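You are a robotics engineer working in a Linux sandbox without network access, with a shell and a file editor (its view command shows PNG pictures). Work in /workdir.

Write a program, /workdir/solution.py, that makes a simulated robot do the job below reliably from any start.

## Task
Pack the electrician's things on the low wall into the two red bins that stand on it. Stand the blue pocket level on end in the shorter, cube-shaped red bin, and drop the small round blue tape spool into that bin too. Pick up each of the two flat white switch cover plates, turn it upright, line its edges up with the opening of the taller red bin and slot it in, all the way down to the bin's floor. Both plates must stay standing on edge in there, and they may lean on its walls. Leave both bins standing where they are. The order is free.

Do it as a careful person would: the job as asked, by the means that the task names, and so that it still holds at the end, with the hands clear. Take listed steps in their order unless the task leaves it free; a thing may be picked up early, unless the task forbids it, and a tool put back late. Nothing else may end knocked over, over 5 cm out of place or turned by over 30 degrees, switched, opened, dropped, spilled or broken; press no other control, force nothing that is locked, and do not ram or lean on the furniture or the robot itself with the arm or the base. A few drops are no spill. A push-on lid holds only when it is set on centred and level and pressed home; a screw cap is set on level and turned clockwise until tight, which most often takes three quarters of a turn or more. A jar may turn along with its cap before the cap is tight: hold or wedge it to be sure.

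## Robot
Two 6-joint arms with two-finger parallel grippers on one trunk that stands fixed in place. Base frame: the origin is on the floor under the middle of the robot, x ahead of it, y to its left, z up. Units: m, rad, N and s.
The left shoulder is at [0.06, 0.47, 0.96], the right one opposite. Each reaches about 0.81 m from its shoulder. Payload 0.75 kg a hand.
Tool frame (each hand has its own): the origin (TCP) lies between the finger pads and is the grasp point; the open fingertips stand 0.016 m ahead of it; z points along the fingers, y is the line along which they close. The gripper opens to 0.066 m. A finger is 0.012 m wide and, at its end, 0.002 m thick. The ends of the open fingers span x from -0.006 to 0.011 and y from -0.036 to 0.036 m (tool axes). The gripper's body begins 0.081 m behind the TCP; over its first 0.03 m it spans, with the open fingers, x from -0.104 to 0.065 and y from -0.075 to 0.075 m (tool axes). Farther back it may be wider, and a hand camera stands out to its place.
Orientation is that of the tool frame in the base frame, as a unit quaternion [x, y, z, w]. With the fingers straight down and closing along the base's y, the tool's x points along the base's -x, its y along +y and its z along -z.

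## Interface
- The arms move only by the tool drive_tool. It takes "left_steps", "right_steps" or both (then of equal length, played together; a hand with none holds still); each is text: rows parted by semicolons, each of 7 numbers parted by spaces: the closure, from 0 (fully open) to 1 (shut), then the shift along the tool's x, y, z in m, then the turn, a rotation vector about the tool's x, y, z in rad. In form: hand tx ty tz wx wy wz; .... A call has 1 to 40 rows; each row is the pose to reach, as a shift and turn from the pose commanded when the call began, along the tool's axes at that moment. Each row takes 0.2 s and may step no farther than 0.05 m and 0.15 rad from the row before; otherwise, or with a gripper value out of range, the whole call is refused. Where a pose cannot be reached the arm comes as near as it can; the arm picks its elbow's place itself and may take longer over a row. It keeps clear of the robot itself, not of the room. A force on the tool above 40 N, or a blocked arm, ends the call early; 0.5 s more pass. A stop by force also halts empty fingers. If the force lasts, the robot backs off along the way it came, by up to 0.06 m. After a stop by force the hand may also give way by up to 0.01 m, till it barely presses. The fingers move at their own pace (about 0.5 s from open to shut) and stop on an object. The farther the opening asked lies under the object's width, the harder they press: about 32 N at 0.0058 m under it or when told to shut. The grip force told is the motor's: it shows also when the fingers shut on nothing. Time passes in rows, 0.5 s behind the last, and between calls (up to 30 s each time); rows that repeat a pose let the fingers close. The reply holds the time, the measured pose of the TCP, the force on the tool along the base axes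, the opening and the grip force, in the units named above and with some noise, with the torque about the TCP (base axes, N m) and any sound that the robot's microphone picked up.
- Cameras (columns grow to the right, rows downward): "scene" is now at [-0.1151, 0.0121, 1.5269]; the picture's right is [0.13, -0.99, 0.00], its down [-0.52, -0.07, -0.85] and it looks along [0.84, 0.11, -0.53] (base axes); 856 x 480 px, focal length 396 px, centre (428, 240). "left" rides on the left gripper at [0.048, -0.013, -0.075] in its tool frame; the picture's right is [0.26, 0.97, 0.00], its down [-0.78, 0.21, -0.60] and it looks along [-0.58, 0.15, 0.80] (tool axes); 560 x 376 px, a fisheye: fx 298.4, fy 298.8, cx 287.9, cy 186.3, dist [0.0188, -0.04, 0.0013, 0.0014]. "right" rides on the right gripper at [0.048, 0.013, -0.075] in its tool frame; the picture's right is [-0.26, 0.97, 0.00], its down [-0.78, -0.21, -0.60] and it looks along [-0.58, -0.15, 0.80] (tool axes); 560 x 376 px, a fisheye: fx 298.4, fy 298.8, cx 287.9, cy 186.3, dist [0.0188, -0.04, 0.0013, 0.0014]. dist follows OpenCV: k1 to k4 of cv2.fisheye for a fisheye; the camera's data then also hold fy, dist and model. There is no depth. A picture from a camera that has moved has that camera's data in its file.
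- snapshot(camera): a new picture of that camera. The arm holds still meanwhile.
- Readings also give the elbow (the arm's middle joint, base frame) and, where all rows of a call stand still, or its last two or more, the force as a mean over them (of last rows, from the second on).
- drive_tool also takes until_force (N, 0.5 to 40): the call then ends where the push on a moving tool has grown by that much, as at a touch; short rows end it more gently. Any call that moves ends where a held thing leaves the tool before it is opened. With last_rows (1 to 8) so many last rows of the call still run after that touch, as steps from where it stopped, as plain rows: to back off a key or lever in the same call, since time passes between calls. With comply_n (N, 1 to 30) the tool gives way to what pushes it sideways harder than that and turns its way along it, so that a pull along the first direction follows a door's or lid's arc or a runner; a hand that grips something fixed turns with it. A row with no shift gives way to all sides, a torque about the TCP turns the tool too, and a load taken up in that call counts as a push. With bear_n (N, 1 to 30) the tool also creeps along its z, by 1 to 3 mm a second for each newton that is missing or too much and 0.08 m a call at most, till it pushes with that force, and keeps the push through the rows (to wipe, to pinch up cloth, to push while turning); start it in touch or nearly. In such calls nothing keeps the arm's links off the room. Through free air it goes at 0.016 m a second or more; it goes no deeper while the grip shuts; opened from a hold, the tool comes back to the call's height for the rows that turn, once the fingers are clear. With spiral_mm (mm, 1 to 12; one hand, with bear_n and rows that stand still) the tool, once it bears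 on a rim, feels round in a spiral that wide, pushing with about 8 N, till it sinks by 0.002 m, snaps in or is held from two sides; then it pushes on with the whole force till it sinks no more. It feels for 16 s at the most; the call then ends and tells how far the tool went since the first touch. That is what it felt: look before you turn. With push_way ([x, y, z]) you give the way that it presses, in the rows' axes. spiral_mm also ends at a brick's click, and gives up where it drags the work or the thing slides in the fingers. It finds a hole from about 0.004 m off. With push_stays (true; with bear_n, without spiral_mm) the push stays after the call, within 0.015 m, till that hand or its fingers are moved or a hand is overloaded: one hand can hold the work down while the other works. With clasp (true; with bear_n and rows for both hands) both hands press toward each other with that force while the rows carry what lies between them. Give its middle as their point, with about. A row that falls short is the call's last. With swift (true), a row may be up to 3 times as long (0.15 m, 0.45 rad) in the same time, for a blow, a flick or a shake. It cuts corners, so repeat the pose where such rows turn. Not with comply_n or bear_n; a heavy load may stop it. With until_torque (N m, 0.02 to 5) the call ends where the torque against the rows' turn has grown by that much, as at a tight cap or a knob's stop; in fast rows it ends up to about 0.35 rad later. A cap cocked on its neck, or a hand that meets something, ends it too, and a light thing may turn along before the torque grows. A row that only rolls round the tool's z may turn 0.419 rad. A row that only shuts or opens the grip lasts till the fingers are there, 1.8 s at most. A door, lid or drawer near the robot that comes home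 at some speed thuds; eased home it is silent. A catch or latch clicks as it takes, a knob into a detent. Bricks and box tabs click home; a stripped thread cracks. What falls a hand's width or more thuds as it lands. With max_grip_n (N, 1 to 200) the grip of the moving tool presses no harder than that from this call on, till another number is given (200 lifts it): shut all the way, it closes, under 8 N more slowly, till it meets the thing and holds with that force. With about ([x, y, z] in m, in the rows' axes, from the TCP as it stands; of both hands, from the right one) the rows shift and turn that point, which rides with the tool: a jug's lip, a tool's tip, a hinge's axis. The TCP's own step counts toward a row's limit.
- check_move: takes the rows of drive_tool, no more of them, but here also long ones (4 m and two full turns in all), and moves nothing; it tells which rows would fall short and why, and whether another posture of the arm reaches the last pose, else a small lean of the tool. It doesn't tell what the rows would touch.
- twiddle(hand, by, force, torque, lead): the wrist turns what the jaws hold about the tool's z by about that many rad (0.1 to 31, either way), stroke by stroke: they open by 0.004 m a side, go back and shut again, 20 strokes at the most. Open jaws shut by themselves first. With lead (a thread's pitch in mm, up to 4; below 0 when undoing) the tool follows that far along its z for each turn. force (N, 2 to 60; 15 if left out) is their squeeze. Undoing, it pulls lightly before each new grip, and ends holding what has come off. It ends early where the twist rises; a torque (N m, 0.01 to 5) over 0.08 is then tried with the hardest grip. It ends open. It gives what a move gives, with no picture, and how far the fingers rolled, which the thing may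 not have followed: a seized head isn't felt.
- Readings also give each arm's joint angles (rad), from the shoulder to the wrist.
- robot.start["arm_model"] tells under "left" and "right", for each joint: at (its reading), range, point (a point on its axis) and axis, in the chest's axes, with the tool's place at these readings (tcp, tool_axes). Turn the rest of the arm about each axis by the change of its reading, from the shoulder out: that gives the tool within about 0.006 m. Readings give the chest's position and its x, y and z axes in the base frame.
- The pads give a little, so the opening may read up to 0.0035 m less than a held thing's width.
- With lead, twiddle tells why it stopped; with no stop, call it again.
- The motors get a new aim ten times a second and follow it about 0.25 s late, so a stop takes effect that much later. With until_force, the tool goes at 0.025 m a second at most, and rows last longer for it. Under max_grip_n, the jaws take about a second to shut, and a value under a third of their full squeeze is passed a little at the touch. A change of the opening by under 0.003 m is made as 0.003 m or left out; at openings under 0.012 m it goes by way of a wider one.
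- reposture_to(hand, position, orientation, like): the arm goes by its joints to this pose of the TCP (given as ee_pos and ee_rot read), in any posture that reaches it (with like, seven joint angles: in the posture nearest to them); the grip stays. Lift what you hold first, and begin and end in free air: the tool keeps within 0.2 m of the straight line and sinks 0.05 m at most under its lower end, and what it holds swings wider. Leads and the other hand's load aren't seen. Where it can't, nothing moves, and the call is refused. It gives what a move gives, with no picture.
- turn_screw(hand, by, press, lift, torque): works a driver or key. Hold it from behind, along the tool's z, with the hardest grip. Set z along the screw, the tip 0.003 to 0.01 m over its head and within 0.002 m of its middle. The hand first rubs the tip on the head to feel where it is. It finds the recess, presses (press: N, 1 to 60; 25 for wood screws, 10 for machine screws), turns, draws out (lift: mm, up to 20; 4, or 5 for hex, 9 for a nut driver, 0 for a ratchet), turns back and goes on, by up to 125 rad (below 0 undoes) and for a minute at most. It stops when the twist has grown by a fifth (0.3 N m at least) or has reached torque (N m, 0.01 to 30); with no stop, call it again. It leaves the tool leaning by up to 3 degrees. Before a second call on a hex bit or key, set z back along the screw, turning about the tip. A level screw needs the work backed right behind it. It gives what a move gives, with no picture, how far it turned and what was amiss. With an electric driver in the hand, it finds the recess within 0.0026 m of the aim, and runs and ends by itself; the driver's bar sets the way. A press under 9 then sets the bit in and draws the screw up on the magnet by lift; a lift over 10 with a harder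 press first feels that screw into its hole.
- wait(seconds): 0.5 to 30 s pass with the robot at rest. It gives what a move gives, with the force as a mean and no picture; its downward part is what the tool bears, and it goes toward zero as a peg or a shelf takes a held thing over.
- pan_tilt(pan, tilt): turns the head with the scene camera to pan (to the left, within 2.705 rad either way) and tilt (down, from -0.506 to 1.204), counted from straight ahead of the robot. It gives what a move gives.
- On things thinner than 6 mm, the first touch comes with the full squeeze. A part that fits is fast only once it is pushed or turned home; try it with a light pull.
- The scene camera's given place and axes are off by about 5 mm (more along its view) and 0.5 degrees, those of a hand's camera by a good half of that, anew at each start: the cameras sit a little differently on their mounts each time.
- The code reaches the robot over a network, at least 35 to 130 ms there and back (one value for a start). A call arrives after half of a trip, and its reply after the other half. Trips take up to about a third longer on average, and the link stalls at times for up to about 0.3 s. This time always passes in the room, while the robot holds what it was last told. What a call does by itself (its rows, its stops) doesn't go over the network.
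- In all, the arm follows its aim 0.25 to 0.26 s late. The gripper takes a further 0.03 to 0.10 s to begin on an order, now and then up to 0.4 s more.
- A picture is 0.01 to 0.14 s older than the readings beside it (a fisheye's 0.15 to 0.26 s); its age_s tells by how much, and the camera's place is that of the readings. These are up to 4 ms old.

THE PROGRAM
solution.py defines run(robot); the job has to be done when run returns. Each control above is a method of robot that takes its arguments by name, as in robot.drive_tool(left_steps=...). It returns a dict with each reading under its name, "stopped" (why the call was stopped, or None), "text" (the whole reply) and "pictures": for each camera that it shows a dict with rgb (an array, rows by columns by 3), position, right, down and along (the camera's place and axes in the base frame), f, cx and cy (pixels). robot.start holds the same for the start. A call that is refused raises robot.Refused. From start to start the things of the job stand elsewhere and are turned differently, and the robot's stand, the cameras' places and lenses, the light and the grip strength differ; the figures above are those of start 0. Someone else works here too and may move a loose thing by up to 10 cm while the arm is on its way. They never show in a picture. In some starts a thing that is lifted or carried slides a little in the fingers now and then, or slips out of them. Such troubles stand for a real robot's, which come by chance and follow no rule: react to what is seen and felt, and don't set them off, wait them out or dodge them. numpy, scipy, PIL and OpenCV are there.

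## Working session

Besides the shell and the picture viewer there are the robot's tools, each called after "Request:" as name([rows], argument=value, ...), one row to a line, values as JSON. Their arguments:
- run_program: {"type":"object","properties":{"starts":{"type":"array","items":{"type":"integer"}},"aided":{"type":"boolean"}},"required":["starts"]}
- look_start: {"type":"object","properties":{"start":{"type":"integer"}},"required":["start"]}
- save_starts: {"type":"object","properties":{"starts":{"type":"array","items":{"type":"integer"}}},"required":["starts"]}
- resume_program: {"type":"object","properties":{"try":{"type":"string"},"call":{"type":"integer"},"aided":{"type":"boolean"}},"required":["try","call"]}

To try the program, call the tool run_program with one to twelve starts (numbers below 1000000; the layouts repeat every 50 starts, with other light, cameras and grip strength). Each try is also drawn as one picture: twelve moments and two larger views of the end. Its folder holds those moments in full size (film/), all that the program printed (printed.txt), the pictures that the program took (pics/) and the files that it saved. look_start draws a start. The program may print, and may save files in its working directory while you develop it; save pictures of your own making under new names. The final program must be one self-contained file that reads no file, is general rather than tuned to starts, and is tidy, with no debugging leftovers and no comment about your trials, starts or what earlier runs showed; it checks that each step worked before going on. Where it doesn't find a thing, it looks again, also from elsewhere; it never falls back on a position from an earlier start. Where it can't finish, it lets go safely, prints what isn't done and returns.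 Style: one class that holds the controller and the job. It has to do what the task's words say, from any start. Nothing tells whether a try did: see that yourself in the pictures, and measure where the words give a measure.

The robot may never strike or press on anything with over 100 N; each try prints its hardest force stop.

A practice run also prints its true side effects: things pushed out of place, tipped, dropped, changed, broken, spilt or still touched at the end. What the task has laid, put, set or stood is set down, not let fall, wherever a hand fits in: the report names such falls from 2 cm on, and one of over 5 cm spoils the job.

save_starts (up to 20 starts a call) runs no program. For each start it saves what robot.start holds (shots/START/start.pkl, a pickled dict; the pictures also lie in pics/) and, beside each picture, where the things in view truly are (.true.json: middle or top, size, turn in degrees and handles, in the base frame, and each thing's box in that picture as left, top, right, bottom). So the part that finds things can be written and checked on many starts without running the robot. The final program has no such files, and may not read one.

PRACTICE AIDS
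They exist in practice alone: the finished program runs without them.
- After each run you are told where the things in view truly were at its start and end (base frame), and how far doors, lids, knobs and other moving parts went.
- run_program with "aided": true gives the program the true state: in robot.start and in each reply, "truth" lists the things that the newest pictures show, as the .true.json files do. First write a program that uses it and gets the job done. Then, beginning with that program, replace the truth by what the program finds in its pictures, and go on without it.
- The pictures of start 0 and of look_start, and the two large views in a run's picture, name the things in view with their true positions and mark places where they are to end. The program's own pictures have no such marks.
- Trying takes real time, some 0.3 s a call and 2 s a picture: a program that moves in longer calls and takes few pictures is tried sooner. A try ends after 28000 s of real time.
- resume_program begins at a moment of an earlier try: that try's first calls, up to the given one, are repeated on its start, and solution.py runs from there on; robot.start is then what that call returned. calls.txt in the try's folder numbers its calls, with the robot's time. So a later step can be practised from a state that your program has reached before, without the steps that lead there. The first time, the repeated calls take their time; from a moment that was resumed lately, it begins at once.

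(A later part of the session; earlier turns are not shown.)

```bash
cd /workdir/dev; cat p1_base.py
```

```text
"""Packs the level, the tape spool and both cover plates into the two red bins.

One Kalman filter holds the places of the things together with the errors of the cameras'
mounts and of the arms' joints. It is fed by fitting the things' outlines to the pictures.
Every grasp and path is chosen by a search over a model of the hands and the things.
"""
import itertools
import math
from contextlib import suppress
from functools import lru_cache, partial
from types import SimpleNamespace as Record

import cv2
import numpy as np
from scipy.ndimage import gaussian_filter1d
from scipy.spatial import ConvexHull
from scipy.spatial.transform import Rotation

HANDS = ("left", "right")
DEG = math.pi / 180
X, Y, Z = np.eye(3)
WALL_TOP, WALL_WIDTH = 0.872, 0.116
BIN_FLOOR, BIN_WALL = 0.004, 0.003
FULL_GAP, PLATE_GAP = 0.066, 0.013
FINGERTIP = np.array([0.003, 0.0, 0.016])
CAMERA = np.array([0.048, 0.0, -0.075])
HEAD_TURNS = ((0, 0.75), (0.35, 0.85), (-0.35, 0.85), (0, 0.6))
JOINT_ERRORS = np.array([1, 1, 1.3, 3, 2.5, 3]) * DEG
WOOD = np.array([100.0, 82.0, 63.0])


# ---------------------------------------------------------------- rigid motions

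def frame(position=(0, 0, 0), turn=(0, 0, 0)):
    """A pose from a position and a rotation vector."""
    pose = np.eye(4)
    pose[:3, :3] = cv2.Rodrigues(np.array(turn, float))[0]
    pose[:3, 3] = position
    return pose


def spin(axis, angle):
    return frame(turn=axis * angle)


def turn_of(pose):
    return Rotation.from_matrix(pose[:3, :3]).as_rotvec()


def inverse(pose):
    result = np.eye(4)
    result[:3, :3] = pose[:3, :3].T
    result[:3, 3] = -pose[:3, 3] @ pose[:3, :3]
    return result


def carried(pose, points):
    return points @ pose[:3, :3].T + pose[:3, 3]


def between(a, b, share):
    step = inverse(a) @ b
    return a @ frame(step[:3, 3] * share, turn_of(step) * share)


def apart(a, b):
    """Distance and angle between two poses."""
    cosine = (np.sum(a[:3, :3] * b[:3, :3]) - 1) / 2
    return np.linalg.norm(a[:3, 3] - b[:3, 3]), math.acos(max(-1.0, min(1.0, cosine)))


def subdivided(poses, step, turn):
    """The poses with others put between them, at most step and turn apart."""
    path = [poses[0]]
    for a, b in zip(poses, poses[1:]):
        distance, angle = apart(a, b)
        count = max(1, math.ceil(max(distance / step, angle / turn)))
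        path += [between(a, b, k / count) for k in range(1, count)] + [b]
    return path


def pointing(heading, tilt, roll=0.0):
    """Fingers tilted from straight down toward a heading; with no roll the camera is below."""
    return spin(Z, heading) @ spin(Y, math.pi - tilt) @ spin(Z, roll)


def hanging(heading):
    """A thing's long axis straight down, with its width toward a heading."""
    return spin(Z, heading - math.pi / 2) @ spin(Y, math.pi / 2)


def heading_of(vector):
    return math.atan2(vector[1], vector[0])


def slant_of(pose):
    """How far a thing's long axis is from upright."""
    return math.acos(min(1.0, abs(pose[2, 0])))


def other_hand(hand):
    return HANDS[hand == "left"]


def wrapped(angle, period=2 * math.pi):
    return (angle + period / 2) % period - period / 2


def unit(vectors):
    return vectors / (np.linalg.norm(vectors, axis=-1, keepdims=True) + 1e-12)


# ---------------------------------------------------------------- solids

def box(low, high):
    return np.array(list(itertools.product(*zip(low, high))), float)


def ring(length, width, radius, z, steps=4):
    """Points round a rectangle with rounded corners."""
    points = []
    for k, (sx, sy) in enumerate(((1, 1), (-1, 1), (-1, -1), (1, -1))):
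        for angle in np.linspace(k, k + 1, steps) * math.pi / 2:
            points.append([sx * (length / 2 - radius) + radius * math.cos(angle),
                           sy * (width / 2 - radius) + radius * math.sin(angle), z])
    return np.array(points)


def solid(corners, spacing=0.007):
    """A convex solid, as its faces' planes and points along its edges."""
    hull = ConvexHull(corners)
    planes = np.unique(hull.equations.round(6), axis=0)
    touches = np.abs(corners @ planes[:, :3].T + planes[:, 3]) < 1e-5
    points = [corners[hull.vertices]]
    for i, j in itertools.combinations(hull.vertices, 2):
        if np.sum(touches[i] & touches[j]) >= 2:
            count = int(np.linalg.norm(corners[i] - corners[j]) / spacing) + 2
            points.append(np.linspace(corners[i], corners[j], count)[1:-1])
    return Record(points=np.vstack(points), planes=planes, counts=[len(planes)])


def joined(solids):
    return Record(points=np.vstack([s.points for s in solids]),
                  planes=np.vstack([s.planes for s in solids]),
                  counts=[n for s in solids for n in s.counts])


def placed(body, pose):
    normals = body.planes[:, :3] @ pose[:3, :3].T
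    planes = np.column_stack([normals, body.planes[:, 3] - normals @ pose[:3, 3]])
    return Record(points=carried(pose, body.points), planes=planes, counts=body.counts)


def firsts(body):
    return np.cumsum([0] + body.counts[:-1])


def clearance(a, b, limit=0.06):
    """About the distance between two bodies, up to limit; below zero where they overlap."""
    least = limit
    for one, other in ((a, b), (b, a)):
        low, high = other.points.min(0) - limit, other.points.max(0) + limit
        near = one.points[np.all((one.points > low) & (one.points < high), axis=1)]
        if len(near):
            heights = other.planes[:, :3] @ near.T + other.planes[:, 3:]
            least = min(least, min(part.max(0).min() for part in np.split(heights, firsts(other)[1:])))
    return least


def room(body, poses, obstacles, needed=-1.0, limit=0.02):
    """The least clearance of a body over some poses; it stops looking once under needed."""
    least = limit
    for pose in poses:
        least = min(least, clearance(placed(body, pose), obstacles, limit))
        if least <= needed:
            break
    return least


def first_hit(body, origin, rays, swell=0.0):
    """How far each ray runs till it meets the body, grown by swell."""
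    height = (body.planes[:, :3] @ origin + body.planes[:, 3] - swell)[:, None]
    slope = body.planes[:, :3] @ rays.T + 1e-12
    run = -height / slope
    enters = np.maximum.reduceat(np.where(slope < 0, run, -np.inf), firsts(body))
    leaves = np.minimum.reduceat(np.where(slope > 0, run, np.inf), firsts(body))
    return np.where((enters < leaves) & (enters > 0), enters, np.inf).min(0)


def bin_model(length, width, height):
    low, high = -height / 2, height / 2
    skins = [np.vstack([ring(length - 0.017, width - 0.017, 0.006, low),
                        ring(length - 0.010, width - 0.010, 0.009, low + 0.0035),
                        ring(length, width, 0.009, high - 0.004)]),
             np.vstack([ring(length + 0.006, width + 0.006, 0.012, z) for z in (high - 0.004, high - 0.001)])]
    half = np.array([length, width]) / 2
    parts = [box([*(0.006 - half), low], [*(half - 0.006), low + BIN_FLOOR])]
    for axis, side in itertools.product((0, 1), (-1, 1)):
        corners = []
        for z, outer, inner in ((low, -0.005, -0.005 - BIN_WALL), (high, 0.003, -BIN_WALL)):
            for out, along in itertools.product((outer, inner), (-1, 1)):
                corner = [0, 0, z]
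                corner[axis] = side * (half[axis] + out)
                corner[1 - axis] = along * (half[1 - axis] + outer - 0.003)
                corners.append(corner)
        parts.append(np.array(corners))
    return Record(size=np.array([length, width, height]), colour="red", skins=skins,
                  hulls=[solid(skin) for skin in skins], body=joined([solid(part) for part in parts]))


def block_model(length, width, height, radius, colour, grips, squeezes=(200,), steps=2):
    """A thing to pack, with the range that the opening reads on it and the grip's forces in turn."""
    skin = np.vstack([ring(length, width, radius, z, steps) for z in (-height / 2, height / 2)])
    return Record(size=np.array([length, width, height]), colour=colour, grips=grips, squeezes=squeezes,
                  skins=[skin], body=solid(skin))


MODELS = {"tall bin": bin_model(0.098, 0.088, 0.135),
          "cube bin": bin_model(0.100, 0.100, 0.095),
          "level": block_model(0.1695, 0.0315, 0.0215, 0.001, "blue", (0.026, 0.036)),
          "level on its side": block_model(0.1695, 0.0215, 0.0315, 0.001, "blue", (0.016, 0.025)),
          "spool": block_model(0.052, 0.052, 0.013, 0.0259, "blue", (0.036, 0.045), (5, 20), 6),
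          "plate": block_model(0.114, 0.070, 0.0055, 0.0005, "pale", (0.002, 0.008))}

# Slices of a finger: z, x from and to, y from and to (counted from half the opening).
FINGER = ((0.016, -0.003, 0.009, 0.000, 0.002), (-0.030, -0.020, 0.020, 0.003, 0.023),
          (-0.050, -0.027, 0.026, 0.004, 0.026), (-0.075, -0.027, 0.026, 0.005, 0.026))
# The corners between which the hand's camera sees a finger's outline.
FINGER_OUTLINE = np.array([[0.0129, 0.0126, -0.008], [0.0079, 0.0025, 0.016], [0.0079, 0.0001, 0.016],
                           [-0.0017, 0.0, 0.016], [-0.0102, 0.0023, -0.008]])


@lru_cache(maxsize=None)
def fingers_model(millimetres):
    return joined([solid(np.array([[x, side * (millimetres / 2000 + y), z]
                                   for z, x0, x1, y0, y1 in FINGER for x in (x0, x1) for y in (y0, y1)]))
                   for side in (-1, 1)])


@lru_cache(maxsize=None)
def palm_model(hand):
    """The gripper behind its fingers: rail, motor, wrist, the block on its back, the camera."""
    y = -0.013 if hand == "left" else 0.013
    block = np.array([[x, side, z] for side in (-0.026, 0.026)
                      for x, z in ((-0.100, -0.093), (-0.114, -0.122), (-0.075, -0.139), (-0.060, -0.110))])
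    return joined([solid(part) for part in (
        box((-0.020, -0.076, -0.100), (0.017, 0.076, -0.074)),
        box((-0.041, -0.020, -0.140), (0.030, 0.020, -0.086)),
        box((-0.045, -0.045, -0.225), (0.045, 0.045, -0.135)), block,
        box((0.015, y - 0.013, -0.095), (0.065, y + 0.013, -0.072)))])


@lru_cache(maxsize=None)
def hand_model(hand, millimetres):
    return joined([fingers_model(millimetres), palm_model(hand)])


WALL = solid(box((0, -1, -WALL_TOP), (WALL_WIDTH, 1, 0)), 0.012)
LINK = solid(box((-0.04, -0.04, -0.03), (0.04, 0.04, 0.32)), 0.03)


# ---------------------------------------------------------------- pictures

def project(lens, camera, points):
    """Pixels of points in the base frame."""
    local = carried(inverse(camera), points)
    if lens.dist is None:
        return local[:, :2] / np.maximum(local[:, 2:], 1e-3) * lens.focal + lens.centre
    radius = np.hypot(local[:, 0], local[:, 1]) + 1e-12
    angle = np.arctan2(radius, local[:, 2])
    bent = angle * np.polyval([*lens.dist[::-1], 1], np.minimum(angle, 1.4) ** 2)
    return local[:, :2] * (bent / radius)[:, None] * lens.focal + lens.centre


def rays_of(lens, camera, pixels):
    """Directions of pixels in the base frame."""
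    flat = (pixels - lens.centre) / lens.focal
    if lens.dist is None:
        return unit(np.column_stack([flat, np.ones(len(flat))])) @ camera[:3, :3].T
    angle = bent = np.hypot(flat[:, 0], flat[:, 1]) + 1e-12
    for _ in range(8):
        angle = bent / np.polyval([*lens.dist[::-1], 1], angle ** 2)
    return np.column_stack([flat * (np.sin(angle) / bent)[:, None], np.cos(angle)]) @ camera[:3, :3].T


def sampled(image, pixels):
    return cv2.remap(image, pixels.astype(np.float32), None, cv2.INTER_LINEAR)


def ramp(value, low, high):
    return np.clip((value - low) / (high - low), 0, 1)


def tinge(colour, rgb):
    """How much of red or blue is left in pixels, also under a sheen."""
    return rgb @ np.array([1, -2, 1] if colour == "red" else [-1, 0, 1], np.float32) / (rgb.sum(-1) + 20)


def likeness(colour, rgb):
    """How much pixels look like a colour, from 0 to 1."""
    total = rgb.sum(-1) + 20
    if colour == "red":
        return ramp(np.minimum(tinge(colour, rgb), (rgb[..., 0] - rgb[..., 1]) / total), 0.08, 0.18)
    if colour == "blue":
        return ramp((rgb[..., 2] - rgb[..., 0]) / total, 0.07, 0.18)
    return ramp(np.abs(rgb[..., 0] - rgb[..., 2]) / total, 0.115, 0.07) * ramp(total, 170, 320)


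def silhouette(eye, corners, focal):
    """Points along the outline of a convex solid, and the outline's direction at each."""
    sights = corners - eye
    along = unit(sights.mean(0))
    across = unit(np.cross(along, [0.3, 0.9, 0.1]))
    flat = sights @ np.array([across, np.cross(along, across)]).T / np.maximum(sights @ along, 1e-3)[:, None]
    rim = corners[cv2.convexHull(flat.astype(np.float32), returnPoints=False)[:, 0]]
    edges = np.roll(rim, -1, 0) - rim
    middles = rim + edges / 2 - eye
    lengths = focal * np.linalg.norm(np.cross(edges, middles), axis=1) / np.sum(middles ** 2, 1) + 1e-6
    ends = np.cumsum(lengths)
    count = int(np.clip(ends[-1] / 3, 24, 160))
    runs = (np.arange(count) + 0.5) * ends[-1] / count
    k = np.searchsorted(ends, runs)
    return rim[k] + edges[k] * (1 - (ends[k] - runs) / lengths[k])[:, None], unit(edges[k])


def skins_in(view, model):
    """The solids that make up a thing's outline; from the head, only the spool's upper flange shows blue."""
    if model is MODELS["spool"] and view.camera == "scene":
        return [np.maximum(model.skins[0], [-1, -1, model.size[2] / 2 - 0.002])]
    return model.skins


def find_edges(view, pixels, normals, colour, reach):
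    """Where, along each outward normal, a patch of that colour ends, how plainly, and if there is light to tell."""
    offsets = np.arange(-reach - 4, reach + 4.01, 0.5)
    line = pixels[:, None] + normals[:, None] * offsets[:, None]
    tangents = (normals[:, ::-1] * [1, -1])[:, None]
    rgb = gaussian_filter1d(sum(sampled(view.image, line + k * tangents) for k in (-1, 0, 1)) / 3, 1.2, axis=1)
    free = sampled(view.free, line) > 0.99
    inside, outside, offsets = rgb[:, 4:-12], rgb[:, 12:-4], offsets[8:-8]
    step = np.linalg.norm(inside - outside, axis=-1) + 1e-6
    brighter = (outside - inside).sum(-1) / ((outside + inside).sum(-1) + 20)
    if colour == "wall":
        score = ramp(brighter, 0.05, 0.3) * ramp(outside.sum(-1), 280, 420)
    elif colour == "dark":
        score = ramp(brighter, 0.03, 0.45)
    elif colour == "pale":
        score = likeness(colour, inside) * ramp(step / (np.linalg.norm(inside, axis=-1) + 10), 0.04, 0.3)
        score *= np.where(brighter > 0, 0.6, 1)
    else:
        within, without = tinge(colour, inside), tinge(colour, outside)
        faint = ramp(within - without, 0.02, 0.08) * ramp(within, 0.0, 0.04) * ramp(without, 0.14, 0.07)
        score = np.maximum(likeness(colour, inside) - likeness(colour, outside), 0.5 * faint * ramp(step, 6, 16))
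    score = score * free[:, 2:-14] * free[:, 14:-2]
    fall, way = -np.gradient(rgb, axis=1), (inside - outside) / step[..., None]
    sharpness = np.clip((fall[:, 8:-8] * way).sum(-1) / step, 0, 0.3)
    best = np.argmax(score * (1 + 2 * sharpness) * np.exp(-0.5 * (offsets / reach) ** 2), axis=1)
    rows, around = np.arange(len(best)), np.arange(-4, 5)
    peak = (fall[rows[:, None], best[:, None] + 8 + around] * way[rows, best][:, None]).sum(-1)
    peak = np.maximum(peak - 0.4 * peak.max(1, keepdims=True), 0) + 1e-9
    lit = inside[:, len(offsets) // 2].sum(-1) > (150 if colour == "pale" else 60)
    lit |= outside[:, len(offsets) // 2].sum(-1) > 150
    return offsets[best] + peak @ around / 2 / peak.sum(1), score[rows, best], lit


def verdict(agreement, telling, leverage):
    """How well an outline's telling points agree with a picture: all of them, and those that fix the worse axis."""
    match = agreement[telling].mean() if telling.any() else 0.0
    weights = ramp(np.abs(leverage[telling]), 0.15, 0.5)
    return Record(match=match, shown=int(telling.sum()),
                  worst=((agreement[telling] @ weights + 4 * match) / (weights.sum(0) + 4)).min())


def blot_match(likely, outline, reach):
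    """Slides an outline over a map; gives the scores of the shifts, and the shifts."""
    corner = np.floor(outline.min(0)).astype(int) - 5
    size = np.ceil(outline.max(0)).astype(int) + 6 - corner
    inside = np.zeros(size[::-1], np.uint8)
    cv2.fillConvexPoly(inside, cv2.convexHull(np.round((outline - corner) * 16).astype(np.int32)), 1, shift=4)
    border = cv2.dilate(inside, np.ones((5, 5), np.uint8)) - inside
    kernel = (inside / inside.sum() - 0.7 * border / border.sum()).astype(np.float32)
    columns, rows = (np.arange(c - reach, c + s + reach) for c, s in zip(corner, size))
    patch = sampled(likely, np.dstack(np.meshgrid(columns, rows)))
    shifts = np.dstack(np.meshgrid(*[np.arange(-reach, reach + 1)] * 2)).reshape(-1, 2)
    return cv2.matchTemplate(patch, kernel, cv2.TM_CCORR).ravel(), shifts


def best_of(candidates, rate, enough, least):
    """The candidate whose clearance, counted up to enough, most outweighs its cost.

    Candidates are pairs of a cost (in metres of clearance) and a choice. rate gets a choice and
    the clearance that it needs to win; it gives a record with a clearance, or None.
    """
    best = None
    for cost, choice in sorted(candidates, key=lambda pair: pair[0]):
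        needed = max(least, best.score + cost) if best else least
        if needed >= enough:
            break
        rated = rate(choice, needed)
        if rated and rated.clearance > needed:
            rated.score = min(rated.clearance, enough) - cost - getattr(rated, "cost", 0)
            if not best or rated.score > best.score:
                best = rated
    return best


def choices(*options):
    """Every combination of options, each a mapping from a value to its cost, as candidates."""
    return [(sum(option[value] for option, value in zip(options, choice)), choice)
            for choice in itertools.product(*options)]


def costs(values, rate, best=0):
    return {value: rate * abs(value - best) for value in values}


class Setback(Exception):
    """A step didn't work; the scene has to be looked at afresh."""
```

```bash
cd /workdir/dev; sed -n 1,400p p2_ctrl.py
```

```text
class Packer:
    """The controller and the job."""

    MOUNT = {"scene": slice(0, 6), "left": slice(6, 12), "right": slice(12, 18)}
    JOINTS = {"left": slice(18, 24), "right": slice(24, 30)}
    NAMES = ("wall", "tall bin", "cube bin", "level", "spool", "first plate", "second plate")

    def __init__(self, robot):
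        self.robot = robot
        self.reading = robot.start
        self.arms = {hand: self.read_arm(hand) for hand in HANDS}
        self.angles = {hand: self.read_joints(hand) for hand in HANDS}
        self.things = {name: Record(name=name, model=MODELS.get("plate" if "plate" in name else name),
                                    slot=slice(30 + 6 * k, 36 + 6 * k), pose=None, holder=None,
                                    packed=False, done=False, least=0.45, searches=0, missed=None, touched=False,
                                    was_at=None, lay_at=None, hold=None, stand=None, inside=None)
                       for k, name in enumerate(self.NAMES)}
        self.wall, self.tall, self.cube, self.level, self.spool, *self.plates = self.things.values()
        spread = [0.005] * 3 + [0.6 * DEG] * 3 + ([0.002, 0.002, 0.004] + [0.35 * DEG] * 3) * 2
        spread += [*JOINT_ERRORS] * 2 + [0] * 6 * len(self.things)
        self.state = np.zeros(len(spread))
        self.covariance = np.diag(np.square(spread))
        self.gains, self.holds = {}, self.plate_holds()
        self.span, self.clutter = (0.0, 0.0), []
        self.upset = False

    # ------------------------------------------------------------ the arms' geometry

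    def read_arm(self, hand):
        model = self.robot.start["arm_model"][hand]
        shoulder, elbow, wrist = (np.array(model["point"][k]) for k in (1, 3, 5))
        upper, fore = elbow - shoulder, wrist - elbow
        limits, q = np.delete(np.array(model["range"]), 2, 0), np.delete(self.reading[f"{hand}_joint angles"], 2)
        return Record(shoulder=shoulder + np.round(self.reading["chest position"], 3),
                      upper=np.linalg.norm(upper), fore=np.linalg.norm(fore),
                      palm=np.linalg.norm(model["tcp"] - wrist),
                      crook=model["at"][3] - math.acos(unit(upper) @ unit(fore)),
                      sense=model["axis"][0][2], low=limits[:, 0] + 0.02, high=limits[:, 1] - 0.02,
                      aim=None, goal=q, ways=np.zeros(6), trim=np.zeros(6),
                      gap=FULL_GAP, calibrated_at=q, way_out=[], calibrated=False, side=1)

    def read_joints(self, hand):
        """The joint readings, refined by the finer reading of the tool's position."""
        q = np.delete(self.reading[f"{hand}_joint angles"], 2)
        here = self.links(hand, q)[2][:3, 3]
        slope = np.array([self.links(hand, q + 1e-5 * way)[2][:3, 3] - here for way in np.eye(6)]).T * 1e5
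        return q + np.linalg.pinv(slope, rcond=0.1) @ (self.reading[f"{hand}_ee_pos"] - here)

    def links(self, hand, q):
        """Poses of the upper arm, the forearm and the tool."""
        arm = self.arms[hand]
        upper = frame(arm.shoulder, Z * arm.sense * q[0]) @ spin(Y, q[1] + arm.crook)
        fore = upper @ frame(Z * arm.upper, Y * (q[2] - arm.crook))
        wrist = fore @ frame(Z * arm.fore, Z * arm.sense * q[3]) @ spin(Y, q[4])
        return upper, fore, wrist @ frame(Z * arm.palm, Z * arm.sense * q[5])

    def tool_at(self, hand, q, state=None):
        """Where the tool truly is when the joints read q."""
        return self.links(hand, q + (self.state if state is None else state)[self.JOINTS[hand]])[2]

    def tool(self, hand):
        return self.tool_at(hand, self.angles[hand])

    def postures(self, hand, pose):
        """The joint readings that put the tool at a pose."""
        arm = self.arms[hand]
        wrist = pose[:3, 3] - pose[:3, 2] * arm.palm - arm.shoulder
        cosine = (wrist @ wrist - arm.upper ** 2 - arm.fore ** 2) / (2 * arm.upper * arm.fore)
        if not -0.99 < cosine < math.cos(0.12):
            return []
        bend, heading = math.acos(cosine), heading_of(wrist)
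        lean = (math.atan2(math.hypot(wrist[0], wrist[1]), wrist[2])
                - math.atan2(arm.fore * math.sin(bend), arm.upper + arm.fore * cosine))
        rest = (spin(Z, heading) @ spin(Y, lean + bend))[:3, :3].T @ pose[:3, :3]
        found = []
        for flip in (1, -1):
            q = np.array([arm.sense * heading, lean - arm.crook, bend + arm.crook,
                          arm.sense * math.atan2(flip * rest[1, 2], flip * rest[0, 2]),
                          flip * math.acos(max(-1.0, min(1.0, rest[2, 2]))),
                          arm.sense * math.atan2(flip * rest[2, 1], -flip * rest[2, 0])])
            q -= self.state[self.JOINTS[hand]]
            if np.all(q > arm.low) and np.all(q < arm.high):
                found.append(q)
        return found

    def posture(self, hand, pose, near):
        return min(self.postures(hand, pose), key=lambda q: np.abs(q - near).sum(), default=None)

    def trace(self, hand, poses, start):
        """Joint readings along a path from a posture, or None if the arm can't follow it."""
        path = [start]
        for pose in poses:
            q = self.posture(hand, pose, path[-1])
            if q is None or np.abs(q - path[-1]).max() > 0.7:
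                return None
            path.append(q)
        return path[1:]

    def entry(self, hand, poses):
        """The easiest posture from which the arm can follow a path, with its cost, or None."""
        arm, path = self.arms[hand], subdivided(poses, 0.025, 0.2)
        traces = [self.trace(hand, path, q) for q in self.postures(hand, poses[0])]
        entries = [Record(q=trace[0], cost=max(self.strain(hand, q) for q in trace)) for trace in traces
                   if trace and all(q[2] > arm.crook + 0.3 and self.leeway(hand, q) > 0.05 for q in trace)]
        return min(entries, key=lambda entry: entry.cost, default=None)

    def leeway(self, hand, q):
        """How far the joints are from the ends of their ranges."""
        return min(np.min(q - self.arms[hand].low), np.min(self.arms[hand].high - q))

    def strain(self, hand, q):
        """A cost for postures that are twisted, stretched or near the wrist's dead point."""
        return (0.0004 * abs(q[3]) + 0.0001 * abs(q[5]) + 0.01 * max(0, 0.3 - abs(q[4]))
                + 0.01 * max(0, 0.5 - q[2] + self.arms[hand].crook) + 0.01 * max(0, 0.29 - self.leeway(hand, q)))

    # ------------------------------------------------------------ what stands in the way

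    def place(self, thing):
        return self.tool(thing.holder) @ thing.pose if thing.holder else thing.pose

    def held(self, hand):
        return next((thing for thing in self.things.values() if thing.holder == hand), None)

    def obstacles(self, *but, wall=True):
        bodies = [placed(thing.model.body, thing.pose) for thing in self.things.values()
                  if thing.pose is not None and not thing.holder and thing is not self.wall
                  and not any(thing is other for other in but)]
        if wall:
            bodies.append(placed(WALL, self.wall.pose))
        return joined(bodies + self.clutter)

    def fence_off(self):
        """Keeps the hands away from whatever stands on the wall beyond the job's things."""
        for thing in self.things.values():
            if thing.model and thing.pose is not None and not thing.holder:
                along = placed(thing.model.body, thing.pose).points[:, 1]
                self.span = min(self.span[0], along.min()), max(self.span[1], along.max())
        near = self.wall.pose[0, 3]
        self.clutter = [solid(box((near - 0.01, end + side * start, WALL_TOP),
                                  (near + WALL_WIDTH + 0.01, end + side * 0.5, WALL_TOP + height)), 0.015)
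                        for side, end in zip((-1, 1), self.span) for start, height in ((0.006, 0.075), (0.13, 0.35))]

    # ------------------------------------------------------------ moving

    def lag(self, hand, q, ways):
        """How far the joints come to rest beyond their aim, by weight and by friction."""
        upper, fore, tool = self.links(hand, q)
        out = unit(np.cross(upper[:3, 1], Z))
        wrist = tool[:3, 3] - tool[:3, 2] * self.arms[hand].palm
        elbow_out, wrist_out, tool_out = ((point - upper[:3, 3]) @ out for point in (fore[:3, 3], wrist, tool[:3, 3]))
        at_shoulder = 0.010 * elbow_out + 0.022 * wrist_out + 0.018 * tool_out + 0.005
        at_elbow = 0.008 * (wrist_out + tool_out - 2 * elbow_out)
        sag = np.array([0, at_shoulder, at_elbow, 0, 0.02 * (tool_out - wrist_out), 0])
        return sag - ways * np.array([0.002, 0.68 * at_shoulder, 0.005, 0.003, 0.004, 0.005])

    def aim_for(self, hand, q):
        """The joint aims that bring the arm from its last goal to q."""
        arm = self.arms[hand]
        arm.ways = np.where(np.abs(q - arm.goal) > 0.001, np.sign(q - arm.goal), arm.ways)
        arm.goal = q
        return q + arm.trim - self.lag(hand, q, arm.ways)

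    def order(self, control, **arguments):
        reply = getattr(self.robot, control)(**arguments)
        if "left_ee_pos" in reply:
            self.reading = reply
            self.angles = {hand: self.read_joints(hand) for hand in HANDS}
        return reply

    def drive(self, hand, aims, **options):
        """Sends tool poses as rows, with the opening last asked for."""
        arm = self.arms[hand]
        aims = subdivided([arm.aim] + aims, 0.045, 0.14)[1:]
        for k in range(0, len(aims), 40):
            steps = [inverse(arm.aim) @ aim for aim in aims[k:k + 40]]
            rows = [[1 - arm.gap / FULL_GAP, *step[:3, 3], *turn_of(step)] for step in steps]
            text = "; ".join(" ".join(f"{value:.5f}" for value in row) for row in rows)
            reply = self.order("drive_tool", **{f"{hand}_steps": text}, **options)
            arm.aim = arm.aim @ steps[-1]
            if reply["stopped"]:
                self.lose_aim(hand)
                raise Setback(f"the {hand} arm was stopped: {reply['stopped']}")

    def lose_aim(self, hand):
        """After a stop the arm aims at about where it is."""
        arm = self.arms[hand]
        arm.goal, arm.ways, arm.trim = self.angles[hand], np.zeros(6), np.zeros(6)
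        arm.aim = self.links(hand, arm.goal - self.lag(hand, arm.goal, arm.ways))[2]

    def glide(self, hand, postures):
        """Drives through postures that lie close together.

        In a nearly straight arm the joints' friction can read as a force that stops
        the call. The rest of the way is then gone by the joints.
        """
        arm = self.arms[hand]
        aims = [self.links(hand, self.aim_for(hand, q))[2] for q in postures]
        try:
            self.drive(hand, aims + aims[-1:])
        except Setback as setback:
            if "force" not in str(setback) or arm.goal[2] > arm.crook + 0.55:
                raise
            reached = np.argmin(np.abs(np.array(postures) - arm.goal).sum(1))
            for q in postures[reached + 1:] or postures[-1:]:
                self.swing(hand, q)

    def follow(self, hand, poses, speed=0.08):
        """Moves the tool along straight lines through the poses."""
        arm = self.arms[hand]
        path = subdivided([self.tool_at(hand, arm.goal)] + poses, speed * 0.2, speed * 1.2)
        postures = self.trace(hand, [between(*path[:2], 0.3), *path[1:]], arm.goal)
        if postures is None:
            raise Setback(f"a path is out of the {hand} arm's reach")
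        self.glide(hand, postures)

    def settle(self, hand, tolerance=0.002):
        """Corrects the aim till the readings are at the goal."""
        arm = self.arms[hand]
        for _ in range(3):
            q = self.angles[hand]
            distance, angle = apart(self.tool_at(hand, q), self.tool_at(hand, arm.goal))
            if distance < tolerance and angle < 8 * tolerance:
                return
            short = np.where(np.abs(arm.goal - q) > 0.002, arm.goal - q, 0)
            onward = short * arm.ways >= 0
            arm.trim = np.clip(arm.trim + np.where(onward, 0.8, 0.4) * short, -0.02, 0.02)
            arm.ways = np.where(onward | (np.abs(short) < 0.004), arm.ways, -arm.ways)
            self.glide(hand, [arm.goal])

    def set_gap(self, hand, gap, **options):
        arm = self.arms[hand]
        arm.gap = gap
        self.drive(hand, [arm.aim] * 3, **options)

    def swing(self, hand, q, stride=0.9):
        """Moves by the joints, in stretches short enough to stay on the planned path.

        A shoulder that turns back has its friction taken up first, or the tool would dip as it sets off.
        """
        arm = self.arms[hand]
        start = arm.goal
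        count = max(1, math.ceil(np.max(np.abs(q - start) * [1, 1, 1, 0.7, 1, 0.4]) / stride))
        arm.trim = np.zeros(6)
        turns_back = arm.ways[1] > 0 and q[1] < start[1] - 0.03
        if turns_back:
            arm.ways[1] = -1
        for k in range(0 if turns_back else 1, count + 1):
            reached, stop = arm.goal, start + (q - start) * k / count
            aim = self.aim_for(hand, stop)
            pose = self.links(hand, aim)[2]
            try:
                reply = self.order("reposture_to", hand=hand, position=pose[:3, 3].tolist(),
                                   orientation=Rotation.from_matrix(pose[:3, :3]).as_quat().tolist(),
                                   like=np.insert(aim, 2, 0).tolist())
            except self.robot.Refused as refusal:
                arm.goal = reached
                if stride < 0.15:
                    raise Setback(f"the {hand} arm refused a move: {refusal}") from None
                self.swing(hand, stop, stride / 2.5)
                continue
            arm.aim = pose
            if reply["stopped"]:
                self.lose_aim(hand)
                raise Setback(f"the {hand} arm was stopped: {reply['stopped']}")

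    def hops(self, hand, start, goal, point):
        """Ways from start to goal that keep a point of the tool, as seen from above, on the line between."""
        arm = self.arms[hand]

        def spot(q):
            return carried(self.tool_at(hand, q), point)

        def bent(q, target):
            for _ in range(5):
                slope = np.array([spot(q + 1e-4 * way) - spot(q) for way in np.eye(6)[:3]]).T * 1e4
                q = q + np.r_[np.clip(np.linalg.pinv(slope, rcond=0.05) @ (target - spot(q)), -0.3, 0.3), 0, 0, 0]
                q = np.clip(q, np.maximum(arm.low, [-9, -9, arm.crook + 0.3, -9, -9, -9]), arm.high)
            return q

        a, b, found = spot(start), spot(goal), []
        shares = np.linspace(0, 1, max(5, math.ceil(np.abs(goal - start).max() / 0.6) + 2))[1:-1]
        rises = ((0, 2), (0, 1), (0, 0.5), (0.03, 0.5), (0.06, 0.5), (0.1, 0.5))
        for (up, power), (sets_off, arrives) in itertools.product(rises, ((0, 1), (0.3, 1), (0.2, 0.75))):
            targets = [a + (b - a) * [s, ramp(s, sets_off, arrives), s ** power] + Z * up * math.sin(math.pi * s) ** 0.5
                       for s in shares]
            found.append((0.05 * up + 0.002 * (2 - power),
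                          [bent(start + (goal - start) * s, target) for s, target in zip(shares, targets)]))
        return found

    def route(self, hand, start, goal):
        """Postures from start to goal between which the hand and its load stay clear.

        Where the way begins or ends in a tight place, the room wanted grows with the distance from there.
        """
        obstacles, load = self.obstacles(), self.held(hand)
        model = hand_model(hand, round(max(self.arms[hand].gap, self.reading[f"{hand}_finger_gap"]) * 1000))
        if load:
            model = joined([model, placed(load.model.body, load.pose)])

        def room_at(q):
            return clearance(placed(model, self.tool_at(hand, q)), obstacles, 0.04)

        def rooms_at(q):
            """The clearance, and how far it is from what is wanted."""
            spot, space = self.tool_at(hand, q)[:3, 3], room_at(q)
            return space, space - min(enough, *(tight + 0.3 * np.linalg.norm(spot - end) for end, tight in ends))

        def detours(q):
            shifts = ((0, 0.05), (0, 0.1), (0, 0.16), (0.06, 0.03), (0.06, 0.1), (0.13, 0.06), (0.2, 0.15))
            moved = [(back, up, self.posture(hand, frame((-back, 0, up)) @ self.tool_at(hand, q), q))
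                     for back, up in shifts]
            return [(0.02 * up + 0.04 * back, via) for back, up, via in moved if via is not None]

        @lru_cache(maxsize=None)
        def stretch(a, b):
            a, b = np.array(a), np.array(b)
            count = math.ceil(np.abs(b - a) @ [0.6, 0.6, 0.5, 0.2, 0.3, 0.12] / 0.04) + 2
            return np.min([rooms_at(q) for q in np.linspace(a, b, count)], 0)

        def rate(vias, _):
            stops = [tuple(q) for q in (start, *vias, goal)]
            space, spare = np.min(list(map(stretch, stops, stops[1:])), 0)
            return space > least and Record(stops=[*vias, goal], clearance=enough + spare)

        ends = [(self.tool_at(hand, q)[:3, 3], room_at(q)) for q in (start, goal)]
        enough, least = 0.035, min(0.012, *(tight - 0.004 for _, tight in ends))
        first, middle, last = detours(start), detours((start + goal) / 2), detours(goal)
        candidates = [(0, [])] + [(cost, [via]) for cost, via in first + middle + last]
        candidates += [(a + b, [one, two]) for (a, one), (b, two) in itertools.product(first, last)]
        if load and np.abs(goal - start).max() > 0.25:
            candidates = [(cost + 0.012, vias) for cost, vias in candidates]
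            candidates += self.hops(hand, start, goal, load.pose[:3, 3])
        best = best_of(candidates, rate, enough, -enough)
        if not best:
            raise Setback(f"no clear way for the {hand} arm")
        return best.stops

    def travel(self, hand, q):
        for stop in self.route(hand, self.arms[hand].goal, q):
            self.swing(hand, stop)

    def parking(self, hand):
        y = self.arms[hand].shoulder[1]
        return self.postures(hand, frame((0.27, y + math.copysign(0.08, y), 1.16)) @ pointing(0, 0))[0]

    # ------------------------------------------------------------ the filter

    def put(self, thing, pose, spread, holder=None):
        """Starts a thing's estimate afresh, in the base frame or in that of the hand that holds it."""
        thing.pose, thing.holder = pose, holder
        self.covariance[thing.slot] = self.covariance[:, thing.slot] = 0
        self.blur(thing.slot, spread)

    def blur(self, slot, spread):
        self.covariance[slot, slot] += np.diag(np.square(spread))

    def doubt(self, thing, shift, turn):
        """Allows that a thing on the wall has slid and turned."""
        self.blur(thing.slot, [shift, shift, 0, 0, 0, turn])

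    def distrust(self, hand):
        """Has an arm calibrated anew, from other viewpoints."""
        slot, arm = self.JOINTS[hand], self.arms[hand]
        self.covariance[slot] = self.covariance[:, slot] = 0
        self.blur(slot, JOINT_ERRORS)
        self.blur(self.MOUNT["scene"], [0.002] * 3 + [0.2 * DEG] * 3)
        for thing in self.loose():
            self.doubt(thing, 0.003, 2 * DEG)
        arm.calibrated, arm.side = False, -arm.side

    @staticmethod
    def corrected(thing, state):
        """A thing's pose with its part of a state; held things turn about the grip."""
        error = state[thing.slot]
        pivot = np.zeros(3) if thing.holder else thing.pose[:3, 3]
        return frame(pivot + error[:3], error[3:]) @ frame(-pivot) @ thing.pose

    def poses_in(self, view, state):
        """The camera's pose and the things' poses that a state stands for."""
        tools = {hand: self.tool_at(hand, view.joints[hand], state) for hand in HANDS}
        mount = state[self.MOUNT[view.camera]]
        camera = tools.get(view.camera, np.eye(4)) @ view.mount @ frame(mount[:3], mount[3:])
        return [camera] + [tools.get(thing.holder, np.eye(4)) @ self.corrected(thing, state)
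                           for thing in self.things.values() if thing.pose is not None]

    def take(self, camera):
        """A new picture, in colours set by the wall's wood, with the robot's own parts masked."""
        self.order("wait", seconds=0.5)
        picture = self.order("snapshot", camera=camera)["pictures"][camera]
        told = frame(picture["position"])
        told[:3, :3] = Rotation.from_matrix(np.array([picture[k] for k in ("right", "down", "along")]).T).as_matrix()
        joints = self.angles
        lens = Record(focal=np.array([picture["f"], picture.get("fy", picture["f"])]),
                      centre=np.array([picture["cx"], picture["cy"]]) - 0.5, dist=picture.get("dist"))
        mount = told if camera == "scene" else inverse(self.links(camera, joints[camera])[2]) @ told
        view = Record(camera=camera, lens=lens, mount=mount, joints=joints, image=picture["rgb"].astype(np.float32))
        pose = self.poses_in(view, self.state)[0]
        height, width = view.image.shape[:2]
        grid = np.dstack(np.meshgrid(np.arange(1.5, width, 4), np.arange(1.5, height, 4)))
        rays = rays_of(lens, pose, grid.reshape(-1, 2))
```

```bash
cd /workdir/dev; cat harness.py | head -120; cat rebuild.py; cat off.py; cat sum.sh; cat ../runs/067_start589/printed.txt; ls ../runs | tail -15
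```

```text
VERBOSE=False
import builtins
_LOG=open('debug.txt','w')
def dbg(*a):
    builtins.print(*a,file=_LOG); _LOG.flush()
def print(*a):
    dbg(*a); builtins.print(*a)
class Dev(Packer):
    def __init__(s,robot):
        super().__init__(robot); s.log=[]; s.n=0; s.calls=0; s.truth=None; s.t0=time.time(); s.views=[]
    def order(s,control,**a):
        try: r=super().order(control,**a)
        except s.robot.Refused as e:
            s.calls+=1; dbg('   REFUSED',s.calls,control,str(e)[:200]); raise
        s.calls+=1
        if 'truth' in r and control=='snapshot': s.truth=r['truth']
        if control!='snapshot':
            s.log.append(dict(n=s.calls,control=control,args=a,reply={k:v for k,v in r.items() if k not in('pictures','truth')},
              goal={h:s.arms[h].goal.copy() for h in HANDS},ways={h:s.arms[h].ways.copy() for h in HANDS},trim={h:s.arms[h].trim.copy() for h in HANDS},held={h:bool(s.held(h)) for h in HANDS}))
            if r.get('stopped'): dbg('   STOP',s.calls,r['stopped'])
            if 'sound' in r.get('text','').lower() or 'thud' in r.get('text',''): dbg('   SOUND',s.calls,[l for l in r['text'].split('\n') if 'sound' in l.lower() or 'thud' in l])
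        return r
    def take(s,camera):
        v=super().take(camera); s.n+=1; v.n=s.n; v.truth=s.truth
        s.views.append(dict(n=s.n,view=Record(**{**v.__dict__,'image':v.image.astype(np.float16),'free':v.free.astype(np.float16)}),state=s.state.copy(),cov=s.covariance.copy(),things={k:(None if t.pose is None else t.pose.copy(),t.holder) for k,t in s.things.items()},
            extra={k:dict(packed=t.packed,inside=t.inside,stand=t.stand) for k,t in s.things.items()},reading={k:v for k,v in s.reading.items() if k not in('pictures','truth')}))
        return v
    def fit(s,view,only=None):
        r=super().fit(view,only); s.last=r; return r
    def absorb(s,view):
        super().absorb(view); r=s.last
        cv2.imwrite('v%02d_%s.jpg'%(view.n,view.camera),overlay(s,view,r.report,1.3),[1,88])
        cmp={n:(d,y) for n,d,y,k,t in compare(s,s.true(view))}
        dbg(' v%02d c%d %s sur %.0f'%(view.n,s.calls,view.camera,r.surprise),' '.join('%s %.2f/%d%s;'%(n[:4],q.worst,q.shown,' (%.0f,%.0f,%.0f,%.0f°)'%(*cmp[n][0],cmp[n][1]) if n in cmp else '') for n,q in r.report.items() if q.shown>3))
        return view
    def true(s,view):
        return view.truth if isinstance(view.truth,list) else (view.truth or {}).get('things',[]) if view.truth else []
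    def peer(s,h,vessel):
        r=super().peer(h,vessel)
        tr=[k for k in s.true(r.view) if 'centre' in k and k['name'] in TRUE_NAME.values() and np.linalg.norm(k['centre'][:2]-vessel.pose[:2,3])<.06]
        dbg('   TRUTH v%d'%r.view.n,[(k['name'][:8],tuple(float(x) for x in np.round(k['centre'],3)),k.get('yaw')) for k in tr])
        s.inside=r
        return r
    def find_slotted(s,inside,plate):
        super().find_slotted(inside,plate); T=plate.inside
        tr=[carried(inverse(s.tall.pose),np.array(k['centre'])-np.array(b['centre'])+s.tall.pose[:3,3]) for k in s.true(inside.view) if 'plate' in k['name'] and k['centre'][2]>.9 for b in s.true(inside.view) if b['name']=='tall parts bin' and 'centre' in b]
        dbg('   SLOTTED',plate.name,'planned',np.round(np.array(plate.stand)*[1/DEG,1e3]),'est',np.round(T[:3,3]*1e3),'lean %.0f'%(slant_of(T)/DEG),'true',*[np.round(t*1e3) for t in tr])
    def choose(s,v,t,poses,spread):
        r=super().choose(v,t,poses,spread)
        if t.holder and len(poses)>20: dbg('   SHOWN v%d %.2f/%.2f/%d'%(v.n,r.match,r.worst,r.shown))
        if t.packed: dbg('   LEVEL of %d match %.2f worst %.2f shown %d lean %.0f'%(len(poses),r.match,r.worst,r.shown,math.acos(min(1,abs(r.pose[2,0])))/DEG))
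        return r
    def pack_spool(s):
        s.inside=None
        try: super().pack_spool()
        finally:
            if s.inside: dbg('   SPOOL blue %.3f'%s.inside.not_red.mean())
    def follow(s,h,poses,speed=.08):
        super().follow(h,poses,speed)
        if VERBOSE: s.err(h,'c%d'%s.calls)
    def reconsider(s,v,t,m):
        p=t.pose; r=super().reconsider(v,t,m)
        dbg('   RECONSIDER v%d'%v.n,t.name,'%.2f/%.2f/%d'%(m.match,m.worst,m.shown),r,'moved %.0f mm %.0f°'%(apart(p,t.pose)[0]*1e3,apart(p,t.pose)[1]/DEG))
        return r
    def route(s,h,a,b):
        r=super().route(h,a,b)
        if s.held(h): dbg('   ROUTE',[tuple(int(x) for x in carried(s.tool_at(h,q),s.held(h).pose[:3,3])*1e3) for q in [a]+r])
        return r
    def stroke(s,h,p,hold,press):
        a=p.pose; r=super().stroke(h,p,hold,press); dbg('   STROKE press %.0f turned %.0f short %.0f'%(press*1e3,apart(a,p.pose)[1]/DEG,r/DEG)); return r
    def distrust(s,h):
        dbg('   DISTRUST',h); super().distrust(h)
    def release(s,h,g):
        s.err(h,'release'); return super().release(h,g)
    def set_gap(s,h,g,**o):
        super().set_gap(h,g,**o); dbg('   c%d gap %.3f -> %.4f'%(s.calls,g,s.reading[h+'_finger_gap']))
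    def arrive(s,h,mk,*th,**o):
        def m():
            t=time.time(); p=mk(); dbg('  PLAN',th[0].name,'%.1fs'%(time.time()-t),p and ('cl %.4f'%p.clearance,np.round(p.q,2),np.round(np.array(p.stand)*[1/DEG,1e3]) if hasattr(p,'stand') else '','drop %.0f'%((p.path[-1][2,3]+.0065)*1e3) if hasattr(p,'stand') else '','hold %.0f'%(heading_of(p.hold[:3,2])/DEG) if hasattr(p,'stand') else '')); return p
        return super().arrive(h,m,*th,**o)
    def err(s,h,tag=''):
        a=s.tool(h); b=s.tool_at(h,s.arms[h].goal)
        dbg('   %s %s at %s err %s %.1f° F %s gap %.4f'%(tag,h,np.round(a[:3,3],4),np.round((a-b)[:3,3]*1e3,1),apart(a,b)[1]/DEG,s.reading[h+'_contact_force'],s.reading[h+'_finger_gap']))
    def dump(s):
        pickle.dump(dict(log=s.log,views=s.views,start={k:v for k,v in s.robot.start.items() if k not in('pictures','truth')}),open('log.pkl','wb'))
        print('calls',s.calls,'pictures',s.n,'real %.0f s'%(time.time()-s.t0),'sim',s.reading['time_s'])
        dbg('offsets',np.round(s.state[18:30]/DEG,1))

def run(robot):
    P=Dev(robot)
    try: experiment(P)
    except Exception: print(traceback.format_exc())
    P.dump()
from off import *
import glob,os
def view_from(P,tmpl,run,n):
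    """a view from a saved picture of an unaided run, with mount and lens of a logged view"""
    f=glob.glob(f'/workdir/runs/{run}/pics/{n:03d}_*.png')[0]; j=json.load(open(f[:-4]+'.json')); cam=tmpl.camera
    told=frame(j['position']); told[:3,:3]=Rotation.from_matrix(np.array([j[k] for k in('right','down','along')]).T).as_matrix()
    st=P.state.copy(); P.state[18:30]=0; q=P.posture(cam,told@inverse(tmpl.mount),tmpl.joints[cam]); P.state=st
    v=copy.copy(tmpl); v.joints={**tmpl.joints,cam:q}; v.image=cv2.imread(f)[...,::-1].astype(np.float32); P.angles=v.joints
    P.balance(v,P.poses_in(v,P.state)[0]); return v
def inside_of(P,view,vessel):
    camera, steps = P.poses_in(view, P.state)[0], np.linspace(-0.46, 0.46, 80)
    spots = carried(vessel.pose, np.array(list(itertools.product(steps, steps, [0.5]))) * vessel.model.size)
    pixels = project(view.lens, camera, spots).reshape(len(steps), len(steps), 2)
    return Record(view=view, eye=camera[:3, 3], rays=unit(spots - camera[:3, 3]),
                      free=sampled(view.free, pixels) > 0.99, rgb=sampled(cv2.blur(view.image, (2, 2)), pixels))
import pickle,sys,json,copy
exec(open('/workdir/dev/p1_base.py').read()+open('/workdir/dev/p2_ctrl.py').read()+open('/workdir/dev/p3_job.py').read()+open('/workdir/dev/p4_exec.py').read()+open('/workdir/dev/devtools.py').read())
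np.set_printoptions(precision=2,suppress=True,linewidth=200)
class Fake:
    Refused=Exception
    def __init__(s,st): s.start=st
def load(run):
    import glob
    L=pickle.load(open(glob.glob(f'/workdir/runs/{run}'+('' if 'start' in run else '*')+'/log.pkl')[0],'rb'))
    for r in L['views']:
        r['view'].image=r['view'].image.astype(np.float32); r['view'].free=r['view'].free.astype(np.float32)
    return L
def restore(L,r):
    P=Packer(Fake(L['start'])); P.reading=r['reading']; P.state=r['state'].copy(); P.covariance=r['cov'].copy()
    for k,(p,h) in r['things'].items(): P.things[k].pose=p; P.things[k].holder=h
    return P
def truthlist(v): return v.truth if isinstance(v.truth,list) else (v.truth or {}).get('things',[])
def at(run,n):
    L=run if isinstance(run,dict) else load(run); r=[r for r in L['views'] if r['n']==n][0]; P=restore(L,r); v=r['view']; P.angles=v.joints
    for k,x in r.get('extra',{}).items(): P.things[k].packed=x['packed']; P.things[k].inside=x['inside']; P.things[k].stand=x['stand']
    for h in HANDS: P.arms[h].goal=v.joints[h]
    first=[q for q in L['views'] if q['n']>3][0]
    ys=[placed(P.things[k].model.body,p).points[:,1] for k,(p,h) in first['things'].items() if p is not None and k!='wall' and not h]
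    P.span=(min(y.min() for y in ys),max(y.max() for y in ys))
    P.fence_off()
    return P,v
#!/bin/bash
# slotting outcomes of runs
for d in "$@"; do echo "== $(basename $d)"; grep -E "TRUTH.*switch|SLOTTED|Setback|SHOWN|DISTRUST|RECONS|STOP|REFUSED|Trace|Error" $d/debug.txt | sed "s/'switch c', //g; s/('tall par'/(bin/; s/  */ /g" | uniq | head -${N:-14} | cut -c1-${W:-150}; done
Setback: the first plate isn't where it was
Setback: the first plate isn't seen in the tall bin
Setback: the first plate isn't where it was
Setback: the first plate isn't where it was
Setback: the first plate isn't where it was
Setback: the first plate isn't where it was
Setback: the first plate isn't where it was
Setback: the first plate isn't where it was
Setback: the first plate isn't where it was
Setback: the first plate isn't where it was
Not done: the first plate isn't packed.
065_start547
066_start539
067_start551
067_start552
067_start553
067_start557
067_start561
067_start566
067_start572
067_start584
067_start588
067_start589
068_start551
069_start551
070_start551
```

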